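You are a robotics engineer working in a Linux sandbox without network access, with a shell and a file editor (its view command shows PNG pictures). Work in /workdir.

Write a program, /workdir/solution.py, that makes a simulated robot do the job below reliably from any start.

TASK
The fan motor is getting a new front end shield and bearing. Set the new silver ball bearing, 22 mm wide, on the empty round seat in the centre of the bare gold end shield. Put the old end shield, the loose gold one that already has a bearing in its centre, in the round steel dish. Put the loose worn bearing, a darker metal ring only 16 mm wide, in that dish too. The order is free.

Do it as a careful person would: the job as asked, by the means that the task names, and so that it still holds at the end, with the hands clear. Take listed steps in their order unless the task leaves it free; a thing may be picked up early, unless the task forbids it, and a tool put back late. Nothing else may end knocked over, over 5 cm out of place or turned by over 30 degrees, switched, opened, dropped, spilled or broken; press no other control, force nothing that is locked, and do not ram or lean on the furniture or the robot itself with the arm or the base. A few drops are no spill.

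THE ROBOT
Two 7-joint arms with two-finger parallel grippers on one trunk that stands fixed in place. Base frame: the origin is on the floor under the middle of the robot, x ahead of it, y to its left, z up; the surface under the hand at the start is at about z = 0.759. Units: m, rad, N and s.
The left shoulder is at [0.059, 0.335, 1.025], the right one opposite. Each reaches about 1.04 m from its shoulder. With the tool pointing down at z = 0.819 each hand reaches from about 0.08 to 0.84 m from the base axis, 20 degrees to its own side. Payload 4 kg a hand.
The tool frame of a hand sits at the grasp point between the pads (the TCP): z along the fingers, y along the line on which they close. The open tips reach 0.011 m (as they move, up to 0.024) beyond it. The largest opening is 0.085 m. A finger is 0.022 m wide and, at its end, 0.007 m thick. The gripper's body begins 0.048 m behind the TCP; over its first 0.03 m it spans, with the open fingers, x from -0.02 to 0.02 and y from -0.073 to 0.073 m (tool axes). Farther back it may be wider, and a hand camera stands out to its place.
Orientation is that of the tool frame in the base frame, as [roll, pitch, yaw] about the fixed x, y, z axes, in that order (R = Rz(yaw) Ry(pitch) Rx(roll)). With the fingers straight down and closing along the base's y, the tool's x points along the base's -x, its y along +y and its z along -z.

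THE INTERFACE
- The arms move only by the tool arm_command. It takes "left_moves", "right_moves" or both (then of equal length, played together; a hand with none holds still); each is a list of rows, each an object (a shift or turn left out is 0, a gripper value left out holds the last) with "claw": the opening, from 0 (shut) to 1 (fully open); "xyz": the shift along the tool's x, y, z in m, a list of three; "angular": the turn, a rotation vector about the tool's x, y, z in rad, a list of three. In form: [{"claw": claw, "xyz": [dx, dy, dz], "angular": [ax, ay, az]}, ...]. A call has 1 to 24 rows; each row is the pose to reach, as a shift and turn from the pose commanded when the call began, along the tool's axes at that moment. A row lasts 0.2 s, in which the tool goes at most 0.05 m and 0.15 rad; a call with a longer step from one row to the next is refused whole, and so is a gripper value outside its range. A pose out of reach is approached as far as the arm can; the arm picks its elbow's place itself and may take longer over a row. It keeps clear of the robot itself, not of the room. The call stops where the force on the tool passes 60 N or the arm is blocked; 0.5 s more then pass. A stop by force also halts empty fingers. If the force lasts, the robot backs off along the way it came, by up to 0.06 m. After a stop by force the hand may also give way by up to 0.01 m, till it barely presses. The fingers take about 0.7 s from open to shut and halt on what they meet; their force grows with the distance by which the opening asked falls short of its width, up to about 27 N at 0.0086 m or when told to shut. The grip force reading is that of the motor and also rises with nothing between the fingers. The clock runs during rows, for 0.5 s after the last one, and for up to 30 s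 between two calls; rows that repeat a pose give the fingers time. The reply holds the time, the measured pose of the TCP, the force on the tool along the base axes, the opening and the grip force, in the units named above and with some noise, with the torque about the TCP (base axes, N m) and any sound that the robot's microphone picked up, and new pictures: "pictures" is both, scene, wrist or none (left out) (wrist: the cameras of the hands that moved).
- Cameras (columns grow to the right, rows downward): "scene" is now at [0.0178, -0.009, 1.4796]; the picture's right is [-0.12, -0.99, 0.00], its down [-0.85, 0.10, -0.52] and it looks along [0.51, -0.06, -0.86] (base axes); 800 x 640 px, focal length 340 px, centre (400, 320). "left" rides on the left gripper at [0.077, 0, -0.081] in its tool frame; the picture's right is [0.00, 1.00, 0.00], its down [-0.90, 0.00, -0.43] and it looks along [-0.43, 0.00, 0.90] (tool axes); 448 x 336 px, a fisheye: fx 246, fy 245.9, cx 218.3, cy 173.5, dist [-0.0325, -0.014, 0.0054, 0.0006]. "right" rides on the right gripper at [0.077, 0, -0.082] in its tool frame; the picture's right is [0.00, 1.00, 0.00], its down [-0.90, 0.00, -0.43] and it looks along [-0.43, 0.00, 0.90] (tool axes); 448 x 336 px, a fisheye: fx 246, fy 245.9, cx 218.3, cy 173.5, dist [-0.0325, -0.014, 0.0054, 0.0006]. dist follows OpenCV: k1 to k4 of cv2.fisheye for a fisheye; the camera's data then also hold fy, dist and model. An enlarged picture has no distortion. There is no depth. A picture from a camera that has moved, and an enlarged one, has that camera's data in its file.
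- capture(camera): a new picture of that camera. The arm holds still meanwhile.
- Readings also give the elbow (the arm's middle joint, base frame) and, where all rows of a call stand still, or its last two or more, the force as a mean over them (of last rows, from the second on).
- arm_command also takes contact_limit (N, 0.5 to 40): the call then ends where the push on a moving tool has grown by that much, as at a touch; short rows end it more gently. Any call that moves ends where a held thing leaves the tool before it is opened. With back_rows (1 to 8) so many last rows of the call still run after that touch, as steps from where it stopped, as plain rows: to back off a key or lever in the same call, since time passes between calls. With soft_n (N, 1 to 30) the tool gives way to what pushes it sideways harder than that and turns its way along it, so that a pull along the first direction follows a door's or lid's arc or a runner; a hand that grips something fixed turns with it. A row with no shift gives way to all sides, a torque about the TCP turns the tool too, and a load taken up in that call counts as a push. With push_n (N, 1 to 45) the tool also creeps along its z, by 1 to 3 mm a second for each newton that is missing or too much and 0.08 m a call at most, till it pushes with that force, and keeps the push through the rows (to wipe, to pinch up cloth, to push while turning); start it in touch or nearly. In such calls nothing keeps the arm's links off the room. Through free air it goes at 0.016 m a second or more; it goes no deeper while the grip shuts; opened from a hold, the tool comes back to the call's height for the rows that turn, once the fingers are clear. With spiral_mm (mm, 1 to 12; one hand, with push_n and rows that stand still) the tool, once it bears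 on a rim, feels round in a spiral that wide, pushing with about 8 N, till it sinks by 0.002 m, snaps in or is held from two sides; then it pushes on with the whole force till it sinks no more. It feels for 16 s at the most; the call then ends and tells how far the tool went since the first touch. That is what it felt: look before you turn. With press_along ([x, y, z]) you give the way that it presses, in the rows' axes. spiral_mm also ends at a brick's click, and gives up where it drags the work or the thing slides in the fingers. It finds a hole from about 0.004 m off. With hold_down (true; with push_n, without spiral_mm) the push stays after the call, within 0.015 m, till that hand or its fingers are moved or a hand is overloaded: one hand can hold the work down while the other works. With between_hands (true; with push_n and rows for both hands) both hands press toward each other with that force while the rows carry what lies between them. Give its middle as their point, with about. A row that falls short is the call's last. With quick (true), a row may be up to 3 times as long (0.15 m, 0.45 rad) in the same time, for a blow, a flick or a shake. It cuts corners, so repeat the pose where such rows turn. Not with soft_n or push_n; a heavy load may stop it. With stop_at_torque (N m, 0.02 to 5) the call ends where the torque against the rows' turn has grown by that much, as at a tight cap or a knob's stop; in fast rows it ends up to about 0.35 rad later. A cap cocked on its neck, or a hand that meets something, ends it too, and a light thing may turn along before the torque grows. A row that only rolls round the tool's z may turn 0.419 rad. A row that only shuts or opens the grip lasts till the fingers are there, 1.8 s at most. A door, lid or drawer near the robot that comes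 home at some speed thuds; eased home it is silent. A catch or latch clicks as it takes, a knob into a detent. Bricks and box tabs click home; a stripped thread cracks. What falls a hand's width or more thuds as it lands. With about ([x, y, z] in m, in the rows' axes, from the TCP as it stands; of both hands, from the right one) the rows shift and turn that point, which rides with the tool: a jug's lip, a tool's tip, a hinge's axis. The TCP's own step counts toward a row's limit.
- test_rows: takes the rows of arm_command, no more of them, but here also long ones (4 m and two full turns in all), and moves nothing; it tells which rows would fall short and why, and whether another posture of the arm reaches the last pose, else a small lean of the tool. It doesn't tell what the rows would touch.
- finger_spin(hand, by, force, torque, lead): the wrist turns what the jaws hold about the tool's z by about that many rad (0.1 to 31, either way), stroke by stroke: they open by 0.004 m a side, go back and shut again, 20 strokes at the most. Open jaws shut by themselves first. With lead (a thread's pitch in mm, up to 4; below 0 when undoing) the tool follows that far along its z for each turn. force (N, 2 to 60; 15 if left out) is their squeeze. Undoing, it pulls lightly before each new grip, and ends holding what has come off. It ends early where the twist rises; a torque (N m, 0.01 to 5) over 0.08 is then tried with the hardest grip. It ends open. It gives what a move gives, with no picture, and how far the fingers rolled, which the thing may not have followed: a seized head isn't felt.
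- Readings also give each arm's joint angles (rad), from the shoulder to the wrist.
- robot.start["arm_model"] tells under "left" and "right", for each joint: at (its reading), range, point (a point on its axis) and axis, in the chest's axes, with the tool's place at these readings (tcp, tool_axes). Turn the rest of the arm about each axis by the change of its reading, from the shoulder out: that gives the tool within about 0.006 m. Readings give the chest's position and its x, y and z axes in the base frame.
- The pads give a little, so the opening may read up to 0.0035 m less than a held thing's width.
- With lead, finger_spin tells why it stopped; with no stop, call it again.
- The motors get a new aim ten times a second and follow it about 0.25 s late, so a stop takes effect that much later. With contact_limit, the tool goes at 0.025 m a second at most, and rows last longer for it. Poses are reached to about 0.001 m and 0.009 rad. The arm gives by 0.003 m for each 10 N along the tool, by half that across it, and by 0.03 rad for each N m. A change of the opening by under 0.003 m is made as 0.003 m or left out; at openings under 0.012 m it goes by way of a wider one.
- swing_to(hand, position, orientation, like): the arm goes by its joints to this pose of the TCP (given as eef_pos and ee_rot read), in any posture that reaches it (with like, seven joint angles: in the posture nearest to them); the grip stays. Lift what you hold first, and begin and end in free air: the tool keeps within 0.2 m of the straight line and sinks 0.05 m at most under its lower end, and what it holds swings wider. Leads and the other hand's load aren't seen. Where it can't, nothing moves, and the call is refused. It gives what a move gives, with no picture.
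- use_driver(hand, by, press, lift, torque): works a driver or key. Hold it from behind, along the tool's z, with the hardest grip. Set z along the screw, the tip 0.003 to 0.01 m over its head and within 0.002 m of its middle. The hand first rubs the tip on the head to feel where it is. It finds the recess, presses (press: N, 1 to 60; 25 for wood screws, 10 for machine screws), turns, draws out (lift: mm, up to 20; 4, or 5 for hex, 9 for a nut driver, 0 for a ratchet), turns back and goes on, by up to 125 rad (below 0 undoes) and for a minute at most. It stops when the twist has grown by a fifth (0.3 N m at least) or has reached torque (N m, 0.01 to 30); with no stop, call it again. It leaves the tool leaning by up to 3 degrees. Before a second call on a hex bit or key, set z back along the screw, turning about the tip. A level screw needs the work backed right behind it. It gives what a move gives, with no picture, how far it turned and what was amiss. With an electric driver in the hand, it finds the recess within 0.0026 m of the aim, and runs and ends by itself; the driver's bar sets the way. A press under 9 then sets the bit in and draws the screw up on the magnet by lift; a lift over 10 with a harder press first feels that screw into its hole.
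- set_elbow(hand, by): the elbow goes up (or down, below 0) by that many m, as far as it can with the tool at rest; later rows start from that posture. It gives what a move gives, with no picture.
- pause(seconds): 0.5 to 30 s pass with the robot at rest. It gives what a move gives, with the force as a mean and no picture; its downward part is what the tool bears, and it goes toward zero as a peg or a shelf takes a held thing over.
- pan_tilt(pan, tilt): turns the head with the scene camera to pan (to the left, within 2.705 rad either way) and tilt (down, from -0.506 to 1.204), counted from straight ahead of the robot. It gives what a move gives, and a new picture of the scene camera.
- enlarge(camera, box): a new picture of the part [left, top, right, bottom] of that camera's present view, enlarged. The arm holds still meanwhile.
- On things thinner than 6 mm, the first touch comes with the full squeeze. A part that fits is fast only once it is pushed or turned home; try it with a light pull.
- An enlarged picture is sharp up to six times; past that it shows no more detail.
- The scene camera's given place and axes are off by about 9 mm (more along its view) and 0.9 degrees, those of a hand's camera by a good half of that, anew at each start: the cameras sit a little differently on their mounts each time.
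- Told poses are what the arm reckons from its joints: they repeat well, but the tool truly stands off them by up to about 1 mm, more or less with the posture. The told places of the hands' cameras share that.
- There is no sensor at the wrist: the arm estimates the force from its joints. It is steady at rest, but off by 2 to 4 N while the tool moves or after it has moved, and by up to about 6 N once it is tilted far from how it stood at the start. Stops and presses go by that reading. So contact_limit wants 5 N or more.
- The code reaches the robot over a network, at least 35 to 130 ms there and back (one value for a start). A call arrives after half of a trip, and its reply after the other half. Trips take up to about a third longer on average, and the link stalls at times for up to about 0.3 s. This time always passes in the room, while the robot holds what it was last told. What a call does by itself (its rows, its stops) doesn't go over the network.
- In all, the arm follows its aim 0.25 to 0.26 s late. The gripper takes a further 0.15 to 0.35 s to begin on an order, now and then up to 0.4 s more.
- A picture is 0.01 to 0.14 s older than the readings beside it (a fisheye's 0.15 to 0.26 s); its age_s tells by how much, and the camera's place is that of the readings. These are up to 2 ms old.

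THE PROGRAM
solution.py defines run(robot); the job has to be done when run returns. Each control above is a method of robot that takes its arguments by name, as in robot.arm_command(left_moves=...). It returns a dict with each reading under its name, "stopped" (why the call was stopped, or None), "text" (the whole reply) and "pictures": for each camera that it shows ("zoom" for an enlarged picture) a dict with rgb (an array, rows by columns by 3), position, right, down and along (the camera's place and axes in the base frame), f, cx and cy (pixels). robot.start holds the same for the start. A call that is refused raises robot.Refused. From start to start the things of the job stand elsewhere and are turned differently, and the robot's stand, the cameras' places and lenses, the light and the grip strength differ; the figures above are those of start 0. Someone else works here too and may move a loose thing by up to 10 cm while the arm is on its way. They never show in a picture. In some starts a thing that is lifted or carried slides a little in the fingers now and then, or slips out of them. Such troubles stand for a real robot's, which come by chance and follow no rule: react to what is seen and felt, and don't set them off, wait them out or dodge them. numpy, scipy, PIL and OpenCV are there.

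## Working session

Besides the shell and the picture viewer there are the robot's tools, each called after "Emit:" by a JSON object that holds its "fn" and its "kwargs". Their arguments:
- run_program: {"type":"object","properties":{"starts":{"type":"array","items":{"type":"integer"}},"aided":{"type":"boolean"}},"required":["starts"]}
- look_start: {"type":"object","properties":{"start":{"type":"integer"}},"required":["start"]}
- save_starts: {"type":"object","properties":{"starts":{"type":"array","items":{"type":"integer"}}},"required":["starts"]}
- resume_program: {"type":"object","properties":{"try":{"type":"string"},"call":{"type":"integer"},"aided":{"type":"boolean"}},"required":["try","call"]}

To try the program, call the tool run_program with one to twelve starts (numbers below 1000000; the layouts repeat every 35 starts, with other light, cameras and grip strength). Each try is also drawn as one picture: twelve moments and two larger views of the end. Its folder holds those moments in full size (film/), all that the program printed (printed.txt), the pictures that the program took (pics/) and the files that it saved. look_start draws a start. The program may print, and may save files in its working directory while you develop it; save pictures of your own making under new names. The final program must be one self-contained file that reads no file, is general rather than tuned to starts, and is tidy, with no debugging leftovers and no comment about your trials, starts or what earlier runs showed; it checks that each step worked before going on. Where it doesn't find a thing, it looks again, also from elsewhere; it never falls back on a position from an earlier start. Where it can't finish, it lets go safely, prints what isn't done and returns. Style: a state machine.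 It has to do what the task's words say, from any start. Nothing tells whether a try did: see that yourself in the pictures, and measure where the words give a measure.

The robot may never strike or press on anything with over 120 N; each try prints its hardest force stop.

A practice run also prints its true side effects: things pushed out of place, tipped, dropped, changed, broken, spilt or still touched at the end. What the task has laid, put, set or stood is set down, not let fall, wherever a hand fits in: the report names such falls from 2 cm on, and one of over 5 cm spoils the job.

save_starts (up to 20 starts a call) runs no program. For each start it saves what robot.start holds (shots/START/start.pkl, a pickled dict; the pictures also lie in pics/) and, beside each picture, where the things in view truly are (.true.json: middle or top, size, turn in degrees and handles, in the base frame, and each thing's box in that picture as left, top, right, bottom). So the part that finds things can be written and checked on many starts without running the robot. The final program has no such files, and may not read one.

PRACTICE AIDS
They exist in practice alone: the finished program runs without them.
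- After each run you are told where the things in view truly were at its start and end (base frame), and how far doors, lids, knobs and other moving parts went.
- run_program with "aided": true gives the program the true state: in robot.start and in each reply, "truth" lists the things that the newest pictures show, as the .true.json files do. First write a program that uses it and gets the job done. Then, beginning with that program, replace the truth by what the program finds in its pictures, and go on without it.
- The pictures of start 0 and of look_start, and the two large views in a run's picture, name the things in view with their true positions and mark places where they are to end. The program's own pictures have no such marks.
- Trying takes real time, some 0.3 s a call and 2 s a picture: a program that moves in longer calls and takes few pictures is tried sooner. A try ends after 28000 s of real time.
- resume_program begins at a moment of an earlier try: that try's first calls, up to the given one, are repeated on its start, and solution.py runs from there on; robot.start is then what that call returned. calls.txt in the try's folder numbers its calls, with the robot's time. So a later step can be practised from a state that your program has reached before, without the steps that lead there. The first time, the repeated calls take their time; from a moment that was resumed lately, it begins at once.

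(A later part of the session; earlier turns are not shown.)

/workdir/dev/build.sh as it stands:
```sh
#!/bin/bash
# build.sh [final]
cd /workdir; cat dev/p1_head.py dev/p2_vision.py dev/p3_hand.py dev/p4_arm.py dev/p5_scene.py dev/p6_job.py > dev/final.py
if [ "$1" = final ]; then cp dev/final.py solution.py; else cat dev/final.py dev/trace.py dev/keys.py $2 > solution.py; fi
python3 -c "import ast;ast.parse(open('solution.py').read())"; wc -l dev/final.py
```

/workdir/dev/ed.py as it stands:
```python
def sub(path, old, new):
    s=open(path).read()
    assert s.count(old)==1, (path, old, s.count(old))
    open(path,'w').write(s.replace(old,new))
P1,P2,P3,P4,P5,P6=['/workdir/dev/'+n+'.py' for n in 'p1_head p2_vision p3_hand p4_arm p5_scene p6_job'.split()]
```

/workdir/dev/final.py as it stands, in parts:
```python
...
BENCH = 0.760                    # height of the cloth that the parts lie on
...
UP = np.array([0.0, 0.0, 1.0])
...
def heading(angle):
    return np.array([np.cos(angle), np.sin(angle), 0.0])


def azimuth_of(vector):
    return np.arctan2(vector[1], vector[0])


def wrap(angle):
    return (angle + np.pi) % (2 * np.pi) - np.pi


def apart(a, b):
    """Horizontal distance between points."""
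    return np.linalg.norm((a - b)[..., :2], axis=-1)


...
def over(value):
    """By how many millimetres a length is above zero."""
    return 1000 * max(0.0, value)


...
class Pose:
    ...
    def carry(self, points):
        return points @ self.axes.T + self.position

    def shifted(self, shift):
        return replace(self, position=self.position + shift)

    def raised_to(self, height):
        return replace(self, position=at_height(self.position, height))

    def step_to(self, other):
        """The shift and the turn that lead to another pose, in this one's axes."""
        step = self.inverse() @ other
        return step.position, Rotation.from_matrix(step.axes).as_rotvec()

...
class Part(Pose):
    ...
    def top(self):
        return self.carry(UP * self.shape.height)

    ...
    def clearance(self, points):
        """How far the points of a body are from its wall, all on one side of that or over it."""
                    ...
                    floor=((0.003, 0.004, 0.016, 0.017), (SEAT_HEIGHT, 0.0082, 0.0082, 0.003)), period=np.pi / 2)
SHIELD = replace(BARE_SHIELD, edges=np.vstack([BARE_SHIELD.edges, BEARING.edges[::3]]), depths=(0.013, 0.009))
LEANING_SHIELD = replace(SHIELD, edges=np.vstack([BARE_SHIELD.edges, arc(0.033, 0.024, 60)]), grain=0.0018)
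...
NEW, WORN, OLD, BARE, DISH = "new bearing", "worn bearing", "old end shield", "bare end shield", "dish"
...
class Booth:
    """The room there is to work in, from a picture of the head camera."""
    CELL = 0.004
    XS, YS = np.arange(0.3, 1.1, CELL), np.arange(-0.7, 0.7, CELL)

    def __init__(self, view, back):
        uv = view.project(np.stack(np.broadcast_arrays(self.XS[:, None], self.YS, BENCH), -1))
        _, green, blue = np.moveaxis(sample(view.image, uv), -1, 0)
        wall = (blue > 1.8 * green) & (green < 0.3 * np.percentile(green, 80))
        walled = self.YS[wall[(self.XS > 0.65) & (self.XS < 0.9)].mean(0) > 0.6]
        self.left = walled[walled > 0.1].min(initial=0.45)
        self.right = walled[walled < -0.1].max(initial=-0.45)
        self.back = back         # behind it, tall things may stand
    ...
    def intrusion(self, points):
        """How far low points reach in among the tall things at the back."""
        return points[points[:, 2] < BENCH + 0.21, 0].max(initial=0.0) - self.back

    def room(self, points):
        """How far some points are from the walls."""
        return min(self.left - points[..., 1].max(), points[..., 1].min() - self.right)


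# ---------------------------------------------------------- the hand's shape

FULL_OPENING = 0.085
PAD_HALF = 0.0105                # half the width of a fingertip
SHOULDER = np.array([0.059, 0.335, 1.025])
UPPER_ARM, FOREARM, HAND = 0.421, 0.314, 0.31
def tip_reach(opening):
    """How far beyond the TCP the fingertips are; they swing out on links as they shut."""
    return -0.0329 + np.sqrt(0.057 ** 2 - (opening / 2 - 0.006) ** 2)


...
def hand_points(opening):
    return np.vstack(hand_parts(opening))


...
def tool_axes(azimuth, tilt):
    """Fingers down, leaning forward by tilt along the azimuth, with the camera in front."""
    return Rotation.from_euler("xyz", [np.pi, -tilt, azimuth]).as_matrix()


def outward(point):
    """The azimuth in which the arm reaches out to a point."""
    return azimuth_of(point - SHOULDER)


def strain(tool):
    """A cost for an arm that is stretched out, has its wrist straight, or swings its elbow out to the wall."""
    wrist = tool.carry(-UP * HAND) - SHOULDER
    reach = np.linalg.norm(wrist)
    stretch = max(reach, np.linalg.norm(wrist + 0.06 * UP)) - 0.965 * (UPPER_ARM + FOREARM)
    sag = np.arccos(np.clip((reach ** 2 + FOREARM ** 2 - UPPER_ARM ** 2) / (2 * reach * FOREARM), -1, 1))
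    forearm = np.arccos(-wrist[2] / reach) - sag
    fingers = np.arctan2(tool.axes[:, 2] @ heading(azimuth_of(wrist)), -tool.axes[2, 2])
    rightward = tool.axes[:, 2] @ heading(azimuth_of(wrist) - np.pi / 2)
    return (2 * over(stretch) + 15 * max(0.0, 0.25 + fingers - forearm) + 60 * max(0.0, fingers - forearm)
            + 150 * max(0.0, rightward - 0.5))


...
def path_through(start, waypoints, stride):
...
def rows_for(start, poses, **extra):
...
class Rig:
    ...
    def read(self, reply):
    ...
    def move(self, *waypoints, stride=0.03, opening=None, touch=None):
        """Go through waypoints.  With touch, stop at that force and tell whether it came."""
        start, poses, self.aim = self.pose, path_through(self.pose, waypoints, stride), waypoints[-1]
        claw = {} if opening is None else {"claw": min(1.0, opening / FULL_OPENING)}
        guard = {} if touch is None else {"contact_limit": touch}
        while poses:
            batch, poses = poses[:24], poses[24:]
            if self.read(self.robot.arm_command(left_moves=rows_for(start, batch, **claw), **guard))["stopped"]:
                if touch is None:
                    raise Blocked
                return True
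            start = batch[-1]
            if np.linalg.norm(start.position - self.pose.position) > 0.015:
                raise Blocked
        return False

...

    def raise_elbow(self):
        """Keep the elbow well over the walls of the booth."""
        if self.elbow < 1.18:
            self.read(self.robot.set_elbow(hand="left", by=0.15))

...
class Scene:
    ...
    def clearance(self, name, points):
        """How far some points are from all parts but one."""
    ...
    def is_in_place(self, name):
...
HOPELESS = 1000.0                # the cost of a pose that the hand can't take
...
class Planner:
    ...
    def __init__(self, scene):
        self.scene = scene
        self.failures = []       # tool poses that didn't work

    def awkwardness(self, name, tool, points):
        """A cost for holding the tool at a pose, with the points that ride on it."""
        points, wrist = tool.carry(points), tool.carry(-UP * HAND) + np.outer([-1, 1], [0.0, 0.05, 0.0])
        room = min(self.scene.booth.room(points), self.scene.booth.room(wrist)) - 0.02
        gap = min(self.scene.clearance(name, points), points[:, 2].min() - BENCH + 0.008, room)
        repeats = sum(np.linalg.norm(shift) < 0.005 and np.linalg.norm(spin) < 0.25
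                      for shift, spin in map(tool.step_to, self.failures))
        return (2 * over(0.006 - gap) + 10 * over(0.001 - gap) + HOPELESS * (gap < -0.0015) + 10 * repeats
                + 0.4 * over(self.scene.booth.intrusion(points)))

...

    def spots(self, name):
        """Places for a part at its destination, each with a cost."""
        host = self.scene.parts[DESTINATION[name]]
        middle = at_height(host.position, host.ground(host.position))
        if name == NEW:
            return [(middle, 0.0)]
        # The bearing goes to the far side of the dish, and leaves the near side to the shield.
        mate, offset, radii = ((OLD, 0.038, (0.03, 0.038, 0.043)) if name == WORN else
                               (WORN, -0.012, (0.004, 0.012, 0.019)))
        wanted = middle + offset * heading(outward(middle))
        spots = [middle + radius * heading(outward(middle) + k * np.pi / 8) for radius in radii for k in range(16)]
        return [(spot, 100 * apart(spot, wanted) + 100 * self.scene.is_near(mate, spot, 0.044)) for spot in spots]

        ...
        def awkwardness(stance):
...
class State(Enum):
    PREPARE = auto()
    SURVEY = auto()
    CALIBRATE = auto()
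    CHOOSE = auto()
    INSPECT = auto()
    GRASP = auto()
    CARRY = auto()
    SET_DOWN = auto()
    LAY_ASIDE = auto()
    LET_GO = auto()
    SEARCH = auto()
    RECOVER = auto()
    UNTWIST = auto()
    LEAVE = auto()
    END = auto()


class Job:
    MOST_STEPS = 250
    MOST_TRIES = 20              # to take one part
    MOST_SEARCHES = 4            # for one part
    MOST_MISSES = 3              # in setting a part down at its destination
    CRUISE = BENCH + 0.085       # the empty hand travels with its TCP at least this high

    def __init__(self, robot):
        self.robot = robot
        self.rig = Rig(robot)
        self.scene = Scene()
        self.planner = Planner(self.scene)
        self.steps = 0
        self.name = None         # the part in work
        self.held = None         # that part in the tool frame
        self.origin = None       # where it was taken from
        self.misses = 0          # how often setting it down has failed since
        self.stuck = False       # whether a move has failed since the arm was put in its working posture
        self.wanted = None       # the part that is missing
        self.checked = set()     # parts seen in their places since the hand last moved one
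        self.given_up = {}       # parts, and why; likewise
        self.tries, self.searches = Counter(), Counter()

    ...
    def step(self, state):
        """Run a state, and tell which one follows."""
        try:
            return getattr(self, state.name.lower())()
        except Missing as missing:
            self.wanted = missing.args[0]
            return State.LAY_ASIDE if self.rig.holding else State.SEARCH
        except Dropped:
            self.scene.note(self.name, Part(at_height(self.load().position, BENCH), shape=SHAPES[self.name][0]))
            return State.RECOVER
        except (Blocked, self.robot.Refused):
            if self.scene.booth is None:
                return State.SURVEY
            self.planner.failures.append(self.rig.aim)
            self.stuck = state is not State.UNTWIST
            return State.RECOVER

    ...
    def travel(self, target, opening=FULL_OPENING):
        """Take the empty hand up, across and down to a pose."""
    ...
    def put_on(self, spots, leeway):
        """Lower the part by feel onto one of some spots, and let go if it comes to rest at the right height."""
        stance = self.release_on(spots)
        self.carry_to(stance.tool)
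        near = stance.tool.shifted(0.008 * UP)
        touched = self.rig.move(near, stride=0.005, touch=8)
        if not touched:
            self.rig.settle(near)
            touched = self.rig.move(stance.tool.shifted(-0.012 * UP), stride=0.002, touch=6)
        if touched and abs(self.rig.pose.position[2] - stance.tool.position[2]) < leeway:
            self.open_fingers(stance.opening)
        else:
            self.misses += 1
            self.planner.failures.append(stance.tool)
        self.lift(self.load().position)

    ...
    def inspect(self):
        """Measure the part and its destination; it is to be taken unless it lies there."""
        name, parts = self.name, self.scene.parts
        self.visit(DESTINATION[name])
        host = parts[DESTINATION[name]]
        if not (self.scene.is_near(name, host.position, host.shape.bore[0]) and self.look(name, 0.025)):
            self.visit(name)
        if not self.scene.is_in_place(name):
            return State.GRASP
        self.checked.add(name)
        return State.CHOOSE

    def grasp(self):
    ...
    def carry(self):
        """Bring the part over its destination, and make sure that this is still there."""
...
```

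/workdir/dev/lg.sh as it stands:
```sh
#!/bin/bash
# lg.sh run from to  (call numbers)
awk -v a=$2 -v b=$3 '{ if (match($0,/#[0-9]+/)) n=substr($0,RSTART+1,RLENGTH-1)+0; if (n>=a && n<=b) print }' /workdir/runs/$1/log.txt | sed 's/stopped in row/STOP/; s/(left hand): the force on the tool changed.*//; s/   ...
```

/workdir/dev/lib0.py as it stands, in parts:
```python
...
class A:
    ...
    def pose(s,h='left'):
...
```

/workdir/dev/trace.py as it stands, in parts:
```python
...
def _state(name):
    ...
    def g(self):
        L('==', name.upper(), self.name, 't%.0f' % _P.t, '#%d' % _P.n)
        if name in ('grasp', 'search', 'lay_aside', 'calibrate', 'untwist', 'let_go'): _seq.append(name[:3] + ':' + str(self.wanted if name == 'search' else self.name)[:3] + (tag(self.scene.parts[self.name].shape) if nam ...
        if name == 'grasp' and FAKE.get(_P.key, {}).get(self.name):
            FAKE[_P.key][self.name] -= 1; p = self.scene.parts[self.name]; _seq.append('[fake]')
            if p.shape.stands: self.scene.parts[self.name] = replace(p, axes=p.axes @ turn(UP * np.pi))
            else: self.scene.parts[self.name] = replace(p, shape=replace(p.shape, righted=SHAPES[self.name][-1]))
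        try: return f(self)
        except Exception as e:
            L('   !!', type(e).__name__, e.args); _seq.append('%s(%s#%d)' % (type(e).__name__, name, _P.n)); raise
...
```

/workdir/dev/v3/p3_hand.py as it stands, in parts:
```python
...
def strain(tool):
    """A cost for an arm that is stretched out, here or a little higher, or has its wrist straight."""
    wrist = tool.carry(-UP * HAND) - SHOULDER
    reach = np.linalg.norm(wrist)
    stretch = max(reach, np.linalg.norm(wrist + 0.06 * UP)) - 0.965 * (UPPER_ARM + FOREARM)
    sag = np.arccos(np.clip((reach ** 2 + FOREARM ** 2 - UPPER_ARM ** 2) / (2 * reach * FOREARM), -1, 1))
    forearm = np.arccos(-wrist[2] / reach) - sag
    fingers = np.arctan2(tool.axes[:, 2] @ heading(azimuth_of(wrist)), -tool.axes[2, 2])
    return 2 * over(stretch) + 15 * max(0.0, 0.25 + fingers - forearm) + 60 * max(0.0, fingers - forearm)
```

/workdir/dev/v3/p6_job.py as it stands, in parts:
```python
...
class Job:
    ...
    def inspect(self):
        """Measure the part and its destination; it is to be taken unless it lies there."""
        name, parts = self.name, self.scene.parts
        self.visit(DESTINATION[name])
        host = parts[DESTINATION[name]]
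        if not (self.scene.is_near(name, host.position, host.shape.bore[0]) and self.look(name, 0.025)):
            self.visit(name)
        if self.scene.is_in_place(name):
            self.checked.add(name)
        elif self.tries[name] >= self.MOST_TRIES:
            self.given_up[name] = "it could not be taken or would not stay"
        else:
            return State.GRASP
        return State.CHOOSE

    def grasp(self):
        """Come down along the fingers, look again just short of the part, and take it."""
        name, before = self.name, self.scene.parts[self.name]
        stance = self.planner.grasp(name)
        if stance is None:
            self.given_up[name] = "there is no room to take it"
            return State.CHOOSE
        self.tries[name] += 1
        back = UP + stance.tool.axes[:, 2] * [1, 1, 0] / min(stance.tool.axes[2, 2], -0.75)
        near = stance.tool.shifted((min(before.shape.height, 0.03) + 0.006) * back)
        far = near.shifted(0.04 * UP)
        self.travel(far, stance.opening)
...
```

```bash
cd /workdir && python3 - <<'EOF'
exec(open('dev/ed.py').read())
sub(P3,'''    """A cost for an arm that is stretched out, has its wrist straight, or swings its elbow out to the wall."""''',
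'''    """A cost for an arm that is stretched out, here or a little higher, or has its wrist straight."""''')
sub(P3,'''    rightward = tool.axes[:, 2] @ heading(azimuth_of(wrist) - np.pi / 2)
    return (2 * over(stretch) + 15 * max(0.0, 0.25 + fingers - forearm) + 60 * max(0.0, fingers - forearm)
            + 150 * max(0.0, rightward - 0.5))''',
'''    return 2 * over(stretch) + 15 * max(0.0, 0.25 + fingers - forearm) + 60 * max(0.0, fingers - forearm)


def forearm_points(tool):
    """Points from the wrist to the elbow, which stands up and swings out as the fingers lean to the right."""
    wrist = tool.carry(-UP * HAND) - SHOULDER
    reach, left = np.linalg.norm(wrist), heading(azimuth_of(wrist) + np.pi / 2)
    along = min(UPPER_ARM, (reach ** 2 + UPPER_ARM ** 2 - FOREARM ** 2) / (2 * reach))
    swivel = 0.25 - tool.axes[:, 2] @ left
    across = np.cos(swivel) * np.cross(wrist / reach, left) + np.sin(swivel) * left
    return SHOULDER + np.linspace(wrist, along * wrist / reach + np.sqrt(UPPER_ARM ** 2 - along ** 2) * across, 12)''')
sub(P2,'''    CELL = 0.004
''','''    CELL = 0.004
    DEPTH, HEIGHT = 0.25, 0.51   # of the side walls, from the tall things at the back and from the bench
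''')
sub(P2,'''        return min(self.left - points[..., 1].max(), points[..., 1].min() - self.right)
''','''        return min(self.left - points[..., 1].max(), points[..., 1].min() - self.right)

    def elbow_room(self, points):
        """How far some points are from the left wall, which they may pass in front or over the top."""
        gaps = ([self.back - self.DEPTH, self.left, BENCH + self.HEIGHT] - points) * [1, 1, -1]
        return np.linalg.norm(np.maximum(gaps, 0.0), axis=1).min()
''')
sub(P5,'''        self.failures = []       # tool poses that didn't work''','''        self.failures = []       # tool poses that didn't work, each with the radius within which to shun it

    def shun(self, tool, radius=0.005):
        self.failures.append((tool, radius))''')
sub(P5,'''        points, wrist = tool.carry(points), tool.carry(-UP * HAND) + np.outer([-1, 1], [0.0, 0.05, 0.0])
        room = min(self.scene.booth.room(points), self.scene.booth.room(wrist)) - 0.02
        gap = min(self.scene.clearance(name, points), points[:, 2].min() - BENCH + 0.008, room)
        repeats = sum(np.linalg.norm(shift) < 0.005 and np.linalg.norm(spin) < 0.25
                      for shift, spin in map(tool.step_to, self.failures))
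        return (2 * over(0.006 - gap) + 10 * over(0.001 - gap) + HOPELESS * (gap < -0.0015) + 10 * repeats
                + 0.4 * over(self.scene.booth.intrusion(points)))''',
'''        booth, points, arm = self.scene.booth, tool.carry(points), forearm_points(tool)
        room = min(booth.room(points), booth.room(arm[0]) - 0.05) - 0.02
        gap = min(self.scene.clearance(name, points), points[:, 2].min() - BENCH + 0.008, room)
        repeats = sum(all(np.linalg.norm(tool.step_to(failed), axis=1) < (radius, 0.25))
                      for failed, radius in self.failures)
        return (2 * over(0.006 - gap) + 10 * over(0.001 - gap) + HOPELESS * (gap < -0.0015) + 10 * repeats
                + 0.4 * over(booth.intrusion(points)) + over(0.085 - booth.elbow_room(arm)))''')
sub(P6,'''self.planner.failures.append(self.rig.aim)''','''self.planner.shun(self.rig.aim, 0.08)''')
s=open(P6).read().replace('self.planner.failures.append(stance.tool)','self.planner.shun(stance.tool)'); open(P6,'w').write(s)
sub(P1,'''depths=(0.013, 0.009))''','''depths=(0.013,))''')
sub(P4,'''            if np.linalg.norm(start.position - self.pose.position) > 0.015:
                raise Blocked
        return False''','''            if np.linalg.norm(start.position - self.pose.position) > 0.015:
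                raise Blocked
        return np.linalg.norm(self.aim.position - self.pose.position) > 0.005''')
sub(P4,'''With touch, stop at that force and tell whether it came."""''','''With touch, stop at that force.  Tell whether the move fell short."""''')
sub(P4,'''    def raise_elbow(self):''','''    def drag(self, shift, force):
        """Slide the fingertips along while they press on what they touch."""
        poses = path_through(self.pose, [self.pose.shifted(shift)], 0.0015)
        self.read(self.robot.arm_command(left_moves=rows_for(self.pose, poses[:24]), push_n=force))

    def raise_elbow(self):''')
sub(P6,'''    GRASP = auto()
''','''    NUDGE = auto()
    GRASP = auto()
''')
sub(P6,'''    MOST_SEARCHES = 4            # for one part
''','''    MOST_NUDGES = 4
    MOST_SEARCHES = 4            # for one part
''')
sub(P6,'''        self.steps = 0
''','''        self.steps = self.nudges = 0
''')
sub(P6,'''        if not self.scene.is_in_place(name):
            return State.GRASP
        self.checked.add(name)
        return State.CHOOSE
''','''        if self.scene.is_in_place(name):
            self.checked.add(name)
            return State.CHOOSE
        cornered = name == NEW and 0.012 < apart(parts[name].position, host.position) < host.shape.bore[0]
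        return State.NUDGE if cornered and self.nudges < self.MOST_NUDGES else State.GRASP

    def nudge(self):
        """With the shut fingers on its top, draw the bearing away from the shield's wall, where they can't take it."""
        self.nudges += 1
        part, host = self.scene.parts[self.name], self.scene.parts[DESTINATION[self.name]]
        inward = heading(azimuth_of(host.position - part.position))
        tool = self.planner.touch(self.name, part.top + 0.005 * inward, azimuth_of(inward) + np.pi / 2)
        above = tool.shifted(0.03 * UP)
        self.travel(above, 0.0)
        if self.rig.move(tool.shifted(-0.006 * UP), stride=0.003, touch=6):
            self.rig.drag((apart(part.position, host.position) - 0.005) * inward, 5)
        self.rig.move(self.rig.pose.raised_to(above.position[2]), stride=0.01)
        return State.INSPECT
''')
sub(P5,'''    def spots(self, name):''','''    def touch(self, name, point, azimuth):
        """A pose with the shut fingertips on a point, and their breadth along an azimuth."""
        tools = [Pose(point + UP * tip_reach(0.0), tool_axes(azimuth + flip, 0.0)) for flip in (0.0, np.pi)]
        return min(tools, key=lambda tool: 50 * abs(wrap(tool.yaw - outward(point)))
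                   + self.awkwardness(name, tool, hand_points(0.0)))

    def spots(self, name):''')
t=open('dev/trace.py').read().replace("('grasp', 'search',","('nudge', 'grasp', 'search',"); open('dev/trace.py','w').write(t)
EOF
cat > dev/inj.py <<'EOF'
INJECT = {3: {NEW: [0.020]}, 15: {NEW: [0.019]}, 21: {NEW: [0.02]}, 18: {NEW: [0.018]}, 5: {NEW: [0.017]}, 9: {NEW: [0.019]}}
DESTINATION = {NEW: BARE}
EOF
dev/build.sh dev dev/inj.py
```

```text
1460 dev/final.py
```

Emit:
{"fn": "run_program", "kwargs": {"starts": [3,15,21,18,5,9], "aided": true}}

```text
start 3: the program ran to its end; ended at 169 s after 87 calls; force stops 0; side effects: none; picture: runs/025_start3/film.png
truly, at the start (base frame, m): steel parts dish middle [0.664, -0.206, 0.781], turned -79.0 degrees; front end shield middle [0.79, 0.101, 0.772], turned -38.0 degrees; dish top [0.664, -0.206, 0.774], turned -79.0 degrees; new ball bearing middle [0.614, 0.163, 0.763], turned -34.0 degrees; bearing seat top [0.645, 0.08, 0.767], turned -90.0 degrees; bare end shield middle [0.645, 0.08, 0.772], turned -90.0 degrees
truly, at the end (base frame, m): steel parts dish middle [0.664, -0.206, 0.781], turned -79.0 degrees; front end shield middle [0.79, 0.101, 0.772], turned -38.0 degrees; dish top [0.664, -0.206, 0.774], turned -79.0 degrees; new ball bearing middle [0.646, 0.081, 0.771], turned -1.0 degrees; bearing seat top [0.646, 0.081, 0.767], turned -91.0 degrees
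truly, parts that move: left front guard clip turns from 0 (shut) to 90 (open) degrees: 90 at the start, 90 to 90 on the way, 90 at the end; right front guard clip turns from 0 (shut) to 90 (open) degrees: 90 at the start, 90 to 90 on the way, 90 at the end; rotor shaft turns from 0 (shut) to 360 (open) degrees: 0 at the start, 0 to 0 on the way, 0 at the end
cal:Non gra:new [inj 0.020] Dropped(carry#35) nud:new gra:new gra:new t169 seat off 0.1

start 15: the program ran to its end; ended at 160 s after 79 calls; force stops 0; side effects: none; picture: runs/025_start15/film.png
truly, at the start (base frame, m): worn bearing middle [0.771, 0.098, 0.763], turned 170.0 degrees; steel parts dish middle [0.655, -0.234, 0.781], turned -88.0 degrees; front end shield middle [0.79, 0.001, 0.772], turned -38.0 degrees; dish top [0.655, -0.234, 0.774], turned -88.0 degrees; new ball bearing middle [0.66, 0.08, 0.763], turned -90.0 degrees; bearing seat top [0.64, -0.003, 0.767], turned -38.0 degrees; plain yoke clamp middle [0.718, -0.121, 0.763], turned 22.0 degrees; bare end shield middle [0.64, -0.003, 0.772], turned -38.0 degrees; steel-bushed yoke clamp middle [0.782, -0.354, 0.763], turned -40.0 degrees
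truly, at the end (base frame, m): steel parts dish middle [0.655, -0.234, 0.781], turned -88.0 degrees; front end shield middle [0.79, 0.001, 0.772], turned -38.0 degrees; dish top [0.655, -0.234, 0.774], turned -88.0 degrees; new ball bearing middle [0.64, -0.002, 0.771], turned -27.0 degrees; bearing seat top [0.64, -0.002, 0.767], turned -39.0 degrees
truly, parts that move: left front guard clip turns from 0 (shut) to 90 (open) degrees: 90 at the start, 90 to 90 on the way, 90 at the end; right front guard clip turns from 0 (shut) to 90 (open) degrees: 90 at the start, 90 to 90 on the way, 90 at the end; rotor shaft turns from 0 (shut) to 360 (open) degrees: 0 at the start, 0 to 0 on the way, 0 at the end
cal:Non gra:new [inj 0.019] Dropped(carry#35) nud:new gra:new t160 seat off 0.2

start 21: the program ran to its end; ended at 197 s after 103 calls; force stops 0; side effects: none; picture: runs/025_start21/film.png
truly, at the start (base frame, m): worn bearing middle [0.777, 0.192, 0.763], turned -90.0 degrees; steel parts dish middle [0.665, -0.12, 0.781], turned -90.0 degrees; front end shield middle [0.79, 0.101, 0.772], turned -38.0 degrees; dish top [0.665, -0.12, 0.774], turned -90.0 degrees; new ball bearing middle [0.629, 0.166, 0.763], turned -11.0 degrees; bearing seat top [0.637, 0.09, 0.767], turned 104.0 degrees; bare end shield middle [0.637, 0.09, 0.772], turned 104.0 degrees; steel-bushed yoke clamp middle [0.782, -0.254, 0.763], turned -40.0 degrees; plain yoke clamp middle [0.718, -0.021, 0.763], turned 22.0 degrees; cross-head screwdriver middle [0.855, -0.172, 0.771], turned 43.0 degrees; meter switch middle [0.666, -0.51, 0.782], turned to 0.0 degrees (shut 0.0, open 90.0)
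truly, at the end (base frame, m): steel parts dish middle [0.665, -0.12, 0.781], turned -90.0 degrees; front end shield middle [0.79, 0.101, 0.772], turned -38.0 degrees; dish top [0.665, -0.12, 0.774], turned -90.0 degrees; new ball bearing middle [0.636, 0.091, 0.771], turned 70.0 degrees; bearing seat top [0.636, 0.091, 0.767], turned 105.0 degrees
truly, parts that move: meter switch turns from 0 (shut) to 90 (open) degrees: 0 at the start, 0 to 0 on the way, 0 at the end; left front guard clip turns from 0 (shut) to 90 (open) degrees: 90 at the start, 90 to 90 on the way, 90 at the end; right front guard clip turns from 0 (shut) to 90 (open) degrees: 90 at the start, 90 to 90 on the way, 90 at the end; rotor shaft turns from 0 (shut) to 360 (open) degrees: 0 at the start, 0 to 0 on the way, 0 at the end
cal:Non gra:new [inj 0.020] Dropped(carry#35) nud:new nud:new nud:new nud:new gra:new t197 seat off 0.1

start 18: the program ran to its end; ended at 205 s after 108 calls; force stops 0; side effects: none; picture: runs/025_start18/film.png
truly, at the start (base frame, m): steel parts dish middle [0.715, -0.17, 0.781], turned -90.0 degrees; front end shield middle [0.84, 0.051, 0.772], turned -38.0 degrees; dish top [0.715, -0.17, 0.774], turned -90.0 degrees; new ball bearing middle [0.729, 0.144, 0.763], turned 23.0 degrees; bearing seat top [0.695, 0.03, 0.767], turned -90.0 degrees
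truly, at the end (base frame, m): steel parts dish middle [0.715, -0.17, 0.781], turned -90.0 degrees; front end shield middle [0.84, 0.051, 0.772], turned -38.0 degrees; dish top [0.715, -0.17, 0.774], turned -90.0 degrees; new ball bearing middle [0.695, 0.03, 0.771], turned 94.0 degrees; bearing seat top [0.695, 0.03, 0.767], turned -90.0 degrees
truly, parts that move: right front guard clip turns from 0 (shut) to 90 (open) degrees: 90 at the start, 90 to 90 on the way, 90 at the end; rotor shaft turns from 0 (shut) to 360 (open) degrees: 0 at the start, 0 to 0 on the way, 0 at the end
cal:Non gra:new [inj 0.018] Dropped(carry#38) nud:new nud:new nud:new nud:new gra:new t205 seat off 0.1

start 5: the program ran to its end; ended at 166 s after 88 calls; force stops 0; side effects: none; picture: runs/025_start5/film.png
truly, at the start (base frame, m): steel parts dish middle [0.665, -0.12, 0.781], turned -90.0 degrees; front end shield middle [0.79, 0.101, 0.772], turned -38.0 degrees; dish top [0.665, -0.12, 0.774], turned -90.0 degrees; new ball bearing middle [0.616, 0.199, 0.763], turned -144.0 degrees; bearing seat top [0.645, 0.08, 0.767], turned -90.0 degrees; bare end shield middle [0.645, 0.08, 0.772], turned -90.0 degrees; plain yoke clamp middle [0.718, -0.021, 0.763], turned 22.0 degrees
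truly, at the end (base frame, m): steel parts dish middle [0.665, -0.12, 0.781], turned -90.0 degrees; front end shield middle [0.79, 0.101, 0.772], turned -38.0 degrees; dish top [0.665, -0.12, 0.774], turned -90.0 degrees; new ball bearing middle [0.645, 0.081, 0.771], turned -153.0 degrees; bearing seat top [0.645, 0.081, 0.767], turned -91.0 degrees
truly, parts that move: left front guard clip turns from 0 (shut) to 90 (open) degrees: 90 at the start, 90 to 90 on the way, 90 at the end; right front guard clip turns from 0 (shut) to 90 (open) degrees: 90 at the start, 90 to 90 on the way, 90 at the end; rotor shaft turns from 0 (shut) to 360 (open) degrees: 0 at the start, 0 to 0 on the way, 0 at the end
cal:Non gra:new [inj 0.017] Dropped(carry#35) nud:new nud:new gra:new t166 seat off 0.1

start 9: the program ran to its end; ended at 153 s after 78 calls; force stops 0; side effects: none; picture: runs/025_start9/film.png
truly, at the start (base frame, m): worn bearing middle [0.708, 0.144, 0.763], turned -178.0 degrees; steel parts dish middle [0.615, -0.17, 0.781], turned -90.0 degrees; front end shield middle [0.74, 0.051, 0.772], turned -38.0 degrees; dish top [0.615, -0.17, 0.774], turned -90.0 degrees; new ball bearing middle [0.582, 0.115, 0.763], turned 25.0 degrees; bearing seat top [0.595, 0.03, 0.767], turned -90.0 degrees; plain yoke clamp middle [0.668, -0.071, 0.763], turned 22.0 degrees; bare end shield middle [0.595, 0.03, 0.772], turned -90.0 degrees; steel-bushed yoke clamp middle [0.732, -0.304, 0.763], turned -40.0 degrees; cross-head screwdriver middle [0.805, -0.222, 0.771], turned 43.0 degrees; green motor lead middle [0.816, -0.154, 0.768]; base cap middle [0.826, -0.271, 0.764], turned -90.0 degrees; left front guard clip middle [0.748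, 0.242, 0.838], turned to 90.0 degrees (shut 0.0, open 90.0); rotor shaft middle [0.875, -0.097, 0.797], turned to 0.0 degrees (shut 0.0, open 360.0); wound stator middle [0.875, -0.094, 0.797], turned -91.0 degrees
truly, at the end (base frame, m): steel parts dish middle [0.615, -0.17, 0.781], turned -90.0 degrees; front end shield middle [0.74, 0.051, 0.772], turned -38.0 degrees; dish top [0.615, -0.17, 0.774], turned -90.0 degrees; new ball bearing middle [0.595, 0.029, 0.771], turned 71.0 degrees; bearing seat top [0.595, 0.029, 0.767], turned -90.0 degrees; meter switch middle [0.616, -0.56, 0.782], turned to 0.0 degrees (shut 0.0, open 90.0)
truly, parts that move: left front guard clip turns from 0 (shut) to 90 (open) degrees: 90 at the start, 90 to 90 on the way, 90 at the end; rotor shaft turns from 0 (shut) to 360 (open) degrees: 0 at the start, 0 to 0 on the way, 0 at the end; meter switch turns from 0 (shut) to 90 (open) degrees: 0 at the start, 0 to 0 on the way, 0 at the end; right front guard clip turns from 0 (shut) to 90 (open) degrees: 90 at the start, 90 to 90 on the way, 90 at the end
cal:Non gra:new [inj 0.019] Dropped(carry#35) nud:new gra:new t152 seat off 0.1
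```

```bash
cd /workdir && for s in 21 18 5; do dev/lg.sh 025_start$s 38 82 | grep -v "view\|INSPECT\|arm 1[0-9] \[" | cut -c1-112; echo; done
```

```text
== NUDGE new bearing t93 #41
 #43 t102.1 arm 12 6 [0.6359 0.1052 0.7987] rot [-0. 0.07] w 0.0 f [ 0. -1. 1.] q6 1.05 el [0.4 0.24 1.26] STOP 
 #45 t105.8 arm 3 [0.6372 0.0922 0.8232] rot [0. 0.07] w 0.0 f [ 0. 0. -1.] q6 1.13 el [0.39 0.23 1.27] 
 see bare end shield [0.6376 0.0899 0.76 ] q0.90 sl0 err [ 0.6 -0.1 -0. ] tilt 0
 see new bearing [0.637 0.103 0.7667] q0.84 sl23 err [-0.1 0.4 -0.6] tilt 24
== NUDGE new bearing t111 #50
 #52 t118.1 arm 13 6 [0.637 0.1006 0.7984] rot [-0. 0.04] w 0.0 f [ 1. -1. 1.] q6 1.06 el [0.4 0.23 1.26] STOP 1
 #53 t119.9 arm 6 [0.6377 0.0921 0.7978] rot [-0. 0.05] w 0.0 f [ 2. -1. 3.] q6 1.06 el [0.4 0.23 1.26] 
 #54 t121.1 arm 3 [0.6374 0.0931 0.8243] rot [-0. 0.04] w 0.0 f [ 0. -1. 0.] q6 1.12 el [0.39 0.23 1.27] 
 see bare end shield [0.6368 0.0905 0.76 ] q0.85 sl0 err [-0.2 0.5 -0. ] tilt 0
 see new bearing [0.6361 0.107 0.7661] q0.94 sl19 err [ 0. 0.1 -0.6] tilt 19
== NUDGE new bearing t126 #59
 #61 t133.2 arm 13 6 [0.6362 0.1038 0.7989] rot [-0. 0.05] w 0.0 f [ 1. -1. 1.] q6 1.05 el [0.39 0.23 1.26] STOP
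 #62 t135.4 arm 8 [0.6374 0.0907 0.7971] rot [-0. 0.05] w 0.0 f [ 2. -2. 2.] q6 1.06 el [0.39 0.22 1.26] 
 #63 t136.6 arm 3 [0.6371 0.0919 0.8247] rot [-0. 0.05] w 0.0 f [ 1. 0. -1.] q6 1.12 el [0.39 0.23 1.27] 
 see bare end shield [0.6366 0.0909 0.76 ] q0.88 sl0 err [ 0.6 -0.1 -0. ] tilt 0
 see new bearing [0.6356 0.1059 0.7667] q0.92 sl21 err [ 0.5 0.1 -0. ] tilt 21
== NUDGE new bearing t142 #68
 #70 t148.9 arm 13 6 [0.6357 0.103 0.7986] rot [0. 0.07] w 0.0 f [ 1. -1. 1.] q6 1.06 el [0.39 0.23 1.26] STOP 1
 #71 t150.9 arm 7 [0.6379 0.0936 0.7985] rot [-0. 0.07] w 0.0 f [2. 1. 5.] q6 1.06 el [0.39 0.22 1.26] 
 #72 t152.0 arm 3 [0.6368 0.0933 0.8235] rot [0. 0.07] w 0.0 f [ 0. -1. -2.] q6 1.12 el [0.38 0.22 1.27] 
 see bare end shield [0.6366 0.0909 0.76 ] q0.91 sl0 err [ 0.6 -0.1 -0. ] tilt 0
 see new bearing [0.6373 0.0989 0.7682] q0.94 sl0 err [ 0.3 -0.1 0.2] tilt 0
== GRASP new bearing t157 #77
 grasp plan new bearing w 0.022 cost 16.4 open 0.036 [0.6372 0.0933 0.7958] tilt 9 az -91
 #79 t167.6 arm 8 8 [0.637 0.0952 0.8087] rot [-0.17 -1.59] w 0.0357 f [ 4. -0. 1.] q6 1.03 el [0.42 0.33 1.24] 
 see new bearing [0.6375 0.0993 0.7682] q0.93 sl0 err [0.5 0.3 0.2] tilt 0
 #82 t170.6 arm 5 8 [0.6376 0.0935 0.7958] rot [-0.16 -1.59] w 0.0357 f [2. 0. 1.] q6 1.02 el [0.42 0.33 1.24] 

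 #38 t92.9 arm 6 [0.6979 0.0458 0.8234] rot [-0.04 -0.42] w 0.0 f [-0. -1. 0.] q6 1.32 el [0.43 0.22 1.2 ] 
 !! Dropped ()
== RECOVER new bearing t93 #38
 #39 t93.9 arm 2 [0.6974 0.046 0.8455] rot [-0.04 -0.42] w 0.0 f [-1. -1. -1.] q6 1.36 el [0.42 0.22 1.2 ] 
 #40 t96.1 arm 8 [0.6655 0.0444 0.8952] rot [-0.45 -0.45] w 0.0853 f [ 0. -1. 1.] q6 0.58 el [0.34 0.27 1.34] 
 see bare end shield [0.6957 0.0293 0.76 ] q0.98 sl0 err [ 0.7 -0.7 0. ] tilt 0
 see new bearing [0.6982 0.0468 0.7666] q0.89 sl18 err [ 0.4 -0.2 -0. ] tilt 18
== NUDGE new bearing t99 #44
 #46 t106.8 arm 13 6 [0.6982 0.0429 0.7991] rot [-0. -0.14] w 0.0 f [-1. -2. 1.] q6 1.36 el [0.43 0.2 1.17] STOP
 #47 t109.2 arm 9 [0.6965 0.0311 0.7987] rot [-0.01 -0.14] w 0.0 f [ 0. -2. 5.] q6 1.37 el [0.43 0.19 1.17] 
 #48 t110.4 arm 3 [0.6959 0.0308 0.8241] rot [-0. -0.14] w 0.0 f [-1. -1. -1.] q6 1.43 el [0.43 0.19 1.18] 
 see bare end shield [0.6956 0.0294 0.76 ] q0.98 sl0 err [ 0.6 -0.6 -0. ] tilt 0
 see new bearing [0.6982 0.042 0.7673] q0.83 sl24 err [ 0.6 -0.6 -0. ] tilt 24
== NUDGE new bearing t116 #53
 #55 t122.7 arm 13 6 [0.6984 0.0391 0.7989] rot [-0. -0.2] w 0.0 f [-0. -0. 2.] q6 1.37 el [0.43 0.2 1.17] STOP 
 #56 t124.5 arm 6 [0.697 0.0307 0.7981] rot [-0. -0.2] w 0.0 f [-2. -1. 5.] q6 1.38 el [0.43 0.19 1.17] 
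 #57 t125.6 arm 3 [0.6965 0.0316 0.8255] rot [-0. -0.2] w 0.0 f [ 0. -1. 0.] q6 1.44 el [0.43 0.19 1.18] 
 see bare end shield [0.6958 0.0293 0.76 ] q0.94 sl0 err [ 0.8 -0.7 -0. ] tilt 0
 see new bearing [0.6984 0.0439 0.7669] q0.88 sl21 err [ 0.7 -0.9 0.1] tilt 21
== NUDGE new bearing t131 #62
 #64 t138.0 arm 13 6 [0.6984 0.0406 0.7988] rot [-0. -0.18] w 0.0 f [-0. -1. 2.] q6 1.36 el [0.43 0.19 1.17] STO
 #65 t140.0 arm 7 [0.6954 0.0293 0.7976] rot [-0. -0.19] w 0.0 f [ 0. -2. 5.] q6 1.36 el [0.43 0.19 1.17] 
 #66 t141.2 arm 3 [0.6957 0.0307 0.8249] rot [-0. -0.18] w 0.0 f [-1. -1. 0.] q6 1.43 el [0.43 0.19 1.18] 
 see bare end shield [0.6959 0.0298 0.76 ] q0.96 sl0 err [ 0.9 -0.2 0. ] tilt 0
 see new bearing [0.6982 0.0442 0.7668] q0.88 sl21 err [ 0.5 -0.6 0.1] tilt 21
== NUDGE new bearing t146 #71
 #73 t153.3 arm 12 6 [0.6979 0.0413 0.7991] rot [-0. -0.16] w 0.0 f [-2. -2. 2.] q6 1.36 el [0.43 0.19 1.17] STO
 #74 t155.3 arm 7 [0.6968 0.0316 0.7989] rot [-0. -0.16] w 0.0 f [-1. -1. 5.] q6 1.36 el [0.43 0.19 1.17] 
 #75 t156.6 arm 3 [0.6956 0.0323 0.8233] rot [-0. -0.16] w 0.0 f [-2. -0. -0.] q6 1.42 el [0.43 0.19 1.18] 
 see bare end shield [0.6958 0.0297 0.76 ] q0.95 sl0 err [ 0.8 -0.3 0. ] tilt 0
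 see new bearing [0.6975 0.0409 0.7682] q0.91 sl0 err [ 0.5 -0.1 0.2] tilt 0
== GRASP new bearing t162 #80
 grasp plan new bearing w 0.022 cost 19.2 open 0.030 [0.6973 0.0368 0.7961] tilt 13 az -93
 #82 t172.9 arm 8 8 [0.6969 0.0373 0.809 ] rot [-0.22 -1.63] w 0.03 f [-2. -1. 2.] q6 1.23 el [0.45 0.28 1.18] 
 see new bearing [0.6972 0.0404 0.7682] q0.96 sl0 err [ 0.2 -0.6 0.2] tilt 0

== NUDGE new bearing t95 #41
 #43 t103.4 arm 12 6 [0.6439 0.0949 0.7989] rot [-0.01 0.14] w 0.0 f [0. 1. 1.] q6 1.07 el [0.4 0.22 1.26] STOP 
 #45 t107.1 arm 3 [0.6456 0.0819 0.8232] rot [0. 0.14] w 0.0 f [ 1. 1. -1.] q6 1.16 el [0.39 0.22 1.26] 
 see bare end shield [0.6454 0.0798 0.76 ] q0.98 sl0 err [ 0.4 -0.2 0. ] tilt 0
 see new bearing [0.6433 0.0928 0.7672] q0.84 sl24 err [ 0.1 0.2 -0.1] tilt 24
== NUDGE new bearing t112 #50
 #52 t119.7 arm 12 6 [0.6444 0.0908 0.7988] rot [0. 0.16] w 0.0 f [-0. 2. 2.] q6 1.10 el [0.4 0.22 1.25] STOP 12
 #53 t121.4 arm 6 [0.6459 0.0836 0.7987] rot [-0. 0.16] w 0.0 f [-0. 4. 6.] q6 1.10 el [0.4 0.21 1.25] 
 #54 t122.6 arm 3 [0.645 0.0824 0.824 ] rot [0. 0.16] w 0.0 f [ 2. 0. -2.] q6 1.16 el [0.39 0.22 1.26] 
 see bare end shield [0.6455 0.0799 0.76 ] q0.98 sl0 err [ 0.5 -0.1 0. ] tilt 0
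 see new bearing [0.644 0.0863 0.7682] q0.90 sl0 err [-0. 0.3 0.2] tilt 0
== GRASP new bearing t128 #59
 grasp plan new bearing w 0.022 cost 15.2 open 0.030 [0.6461 0.0848 0.795 ] tilt 6 az -34
 #60 t134.7 arm 8 [0.6429 0.0868 0.8484] rot [-0.1 -0.6] w 0.0304 f [2. 2. 0.] q6 1.02 el [0.38 0.26 1.29] 
 #61 t137.0 arm 9 8 [0.6464 0.0852 0.8071] rot [-0.1 -0.6] w 0.03 f [1. 2. 1.] q6 0.94 el [0.39 0.25 1.27] 
 see new bearing [0.6442 0.0863 0.7682] q1.00 sl0 err [0.2 0.3 0.2] tilt 0
 #64 t140.0 arm 5 8 [0.6458 0.0846 0.7947] rot [-0.09 -0.6 ] w 0.03 f [1. 0. 1.] q6 0.93 el [0.4 0.25 1.26] 
 #65 t141.5 arm 3 [0.6459 0.0846 0.795 ] rot [-0.1 -0.6] w 0.0216 f [1. 0. 2.] q6 0.93 el [0.4 0.25 1.26] 
 #66 t142.7 arm 3 [0.6461 0.0849 0.8243] rot [-0.1 -0.6] w 0.0216 f [ 1. 1. -1.] q6 0.99 el [0.39 0.26 1.28] 
== CARRY new bearing t143 #66
 release plan new bearing cost 7.0 open 0.032 [0.6479 0.0789 0.794 ] tilt 6 az -24
 #67 t143.7 arm 2 [0.6476 0.0793 0.8223] rot [-0.1 -0.41] w 0.0216 f [ 1. 2. -0.] q6 0.98 el [0.39 0.24 1.28] 
 see bare end shield [0.6457 0.0812 0.76 ] q0.78 sl0 err [0.7 0.2 0. ] tilt 0
== SET_DOWN new bearing t145 #69
 hold [-4.4 0.2 26.1] q1.00 slant 0.5 err [0.9 0.2 0.5] tilt 0
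 release plan new bearing cost 7.1 open 0.032 [0.6472 0.0807 0.7936] tilt 6 az -23
 #72 t146.9 arm 1 [0.6476 0.081 0.824 ] rot [-0.11 -0.4 ] w 0.0216 f [-0. 0. -1.] q6 0.96 el [0.38 0.24 1.28] 
 #73 t148.5 arm 5 8 [0.6466 0.0793 0.8012] rot [-0.11 -0.41] w 0.0216 f [0. 0. 0.] q6 0.92 el [0.39 0.24 1.27] 
 #74 t149.2 arm 1 [0.6467 0.0808 0.801 ] rot [-0.11 -0.41] w 0.0216 f [ 1. -0. -0.] q6 0.92 el [0.39 0.24 1.27] 
 #75 t150.0 arm 1 [0.6481 0.0811 0.8025] rot [-0.11 -0.41] w 0.0216 f [ 0. -0. -0.] q6 0.92 el [0.39 0.24 1.27] 
 #76 t150.7 arm 1 [0.647 0.0804 0.8016] rot [-0.1 -0.4] w 0.0216 f [1. 0. 0.] q6 0.93 el [0.39 0.24 1.27] 
 #77 t152.7 arm 10 6 [0.6473 0.0803 0.7944] rot [-0.11 -0.41] w 0.0216 f [1. 1. 2.] q6 0.91 el [0.39 0.24 1.27] 
 #78 t154.3 arm 3 [0.6473 0.0803 0.7945] rot [-0.11 -0.41] w 0.0316 f [1. 1. 1.] q6 0.91 el [0.39 0.24 1.27] 
 #79 t155.4 arm 3 [0.6468 0.0804 0.8239] rot [-0.11 -0.41] w 0.0316 f [ 0. 2. -2.] q6 0.96 el [0.38 0.25 1.28] 
 #80 t157.6 arm 8 [0.6146 0.0956 0.8949] rot [-0.45 -0.4 ] w 0.0853 f [ 0. 0. -1.] q6 0.43 el [0.29 0.28 1.37] 
 see bare end shield [0.6451 0.0811 0.76 ] q0.98 sl0 err [0.1 0.1 0. ] tilt 0
 see new bearing [0.645 0.0811 0.7672] q1.00 sl0 err [-0. 0.1 0.2] tilt 0
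```

```bash
cd /workdir && python3 - <<'EOF'
exec(open('dev/ed.py').read())
sub(P6,'''self.rig.drag((apart(part.position, host.position) - 0.005) * inward, 5)''','''self.rig.drag((apart(part.position, host.position) + 0.002) * inward, 7)''')
EOF
cat > dev/inj.py <<'EOF'
INJECT = {21: {NEW: [0.02]}, 18: {NEW: [0.018]}, 5: {NEW: [0.017]}, 7: {NEW: [0.021]}}
DESTINATION = {NEW: BARE}
EOF
dev/build.sh dev dev/inj.py
```

```text
1460 dev/final.py
```

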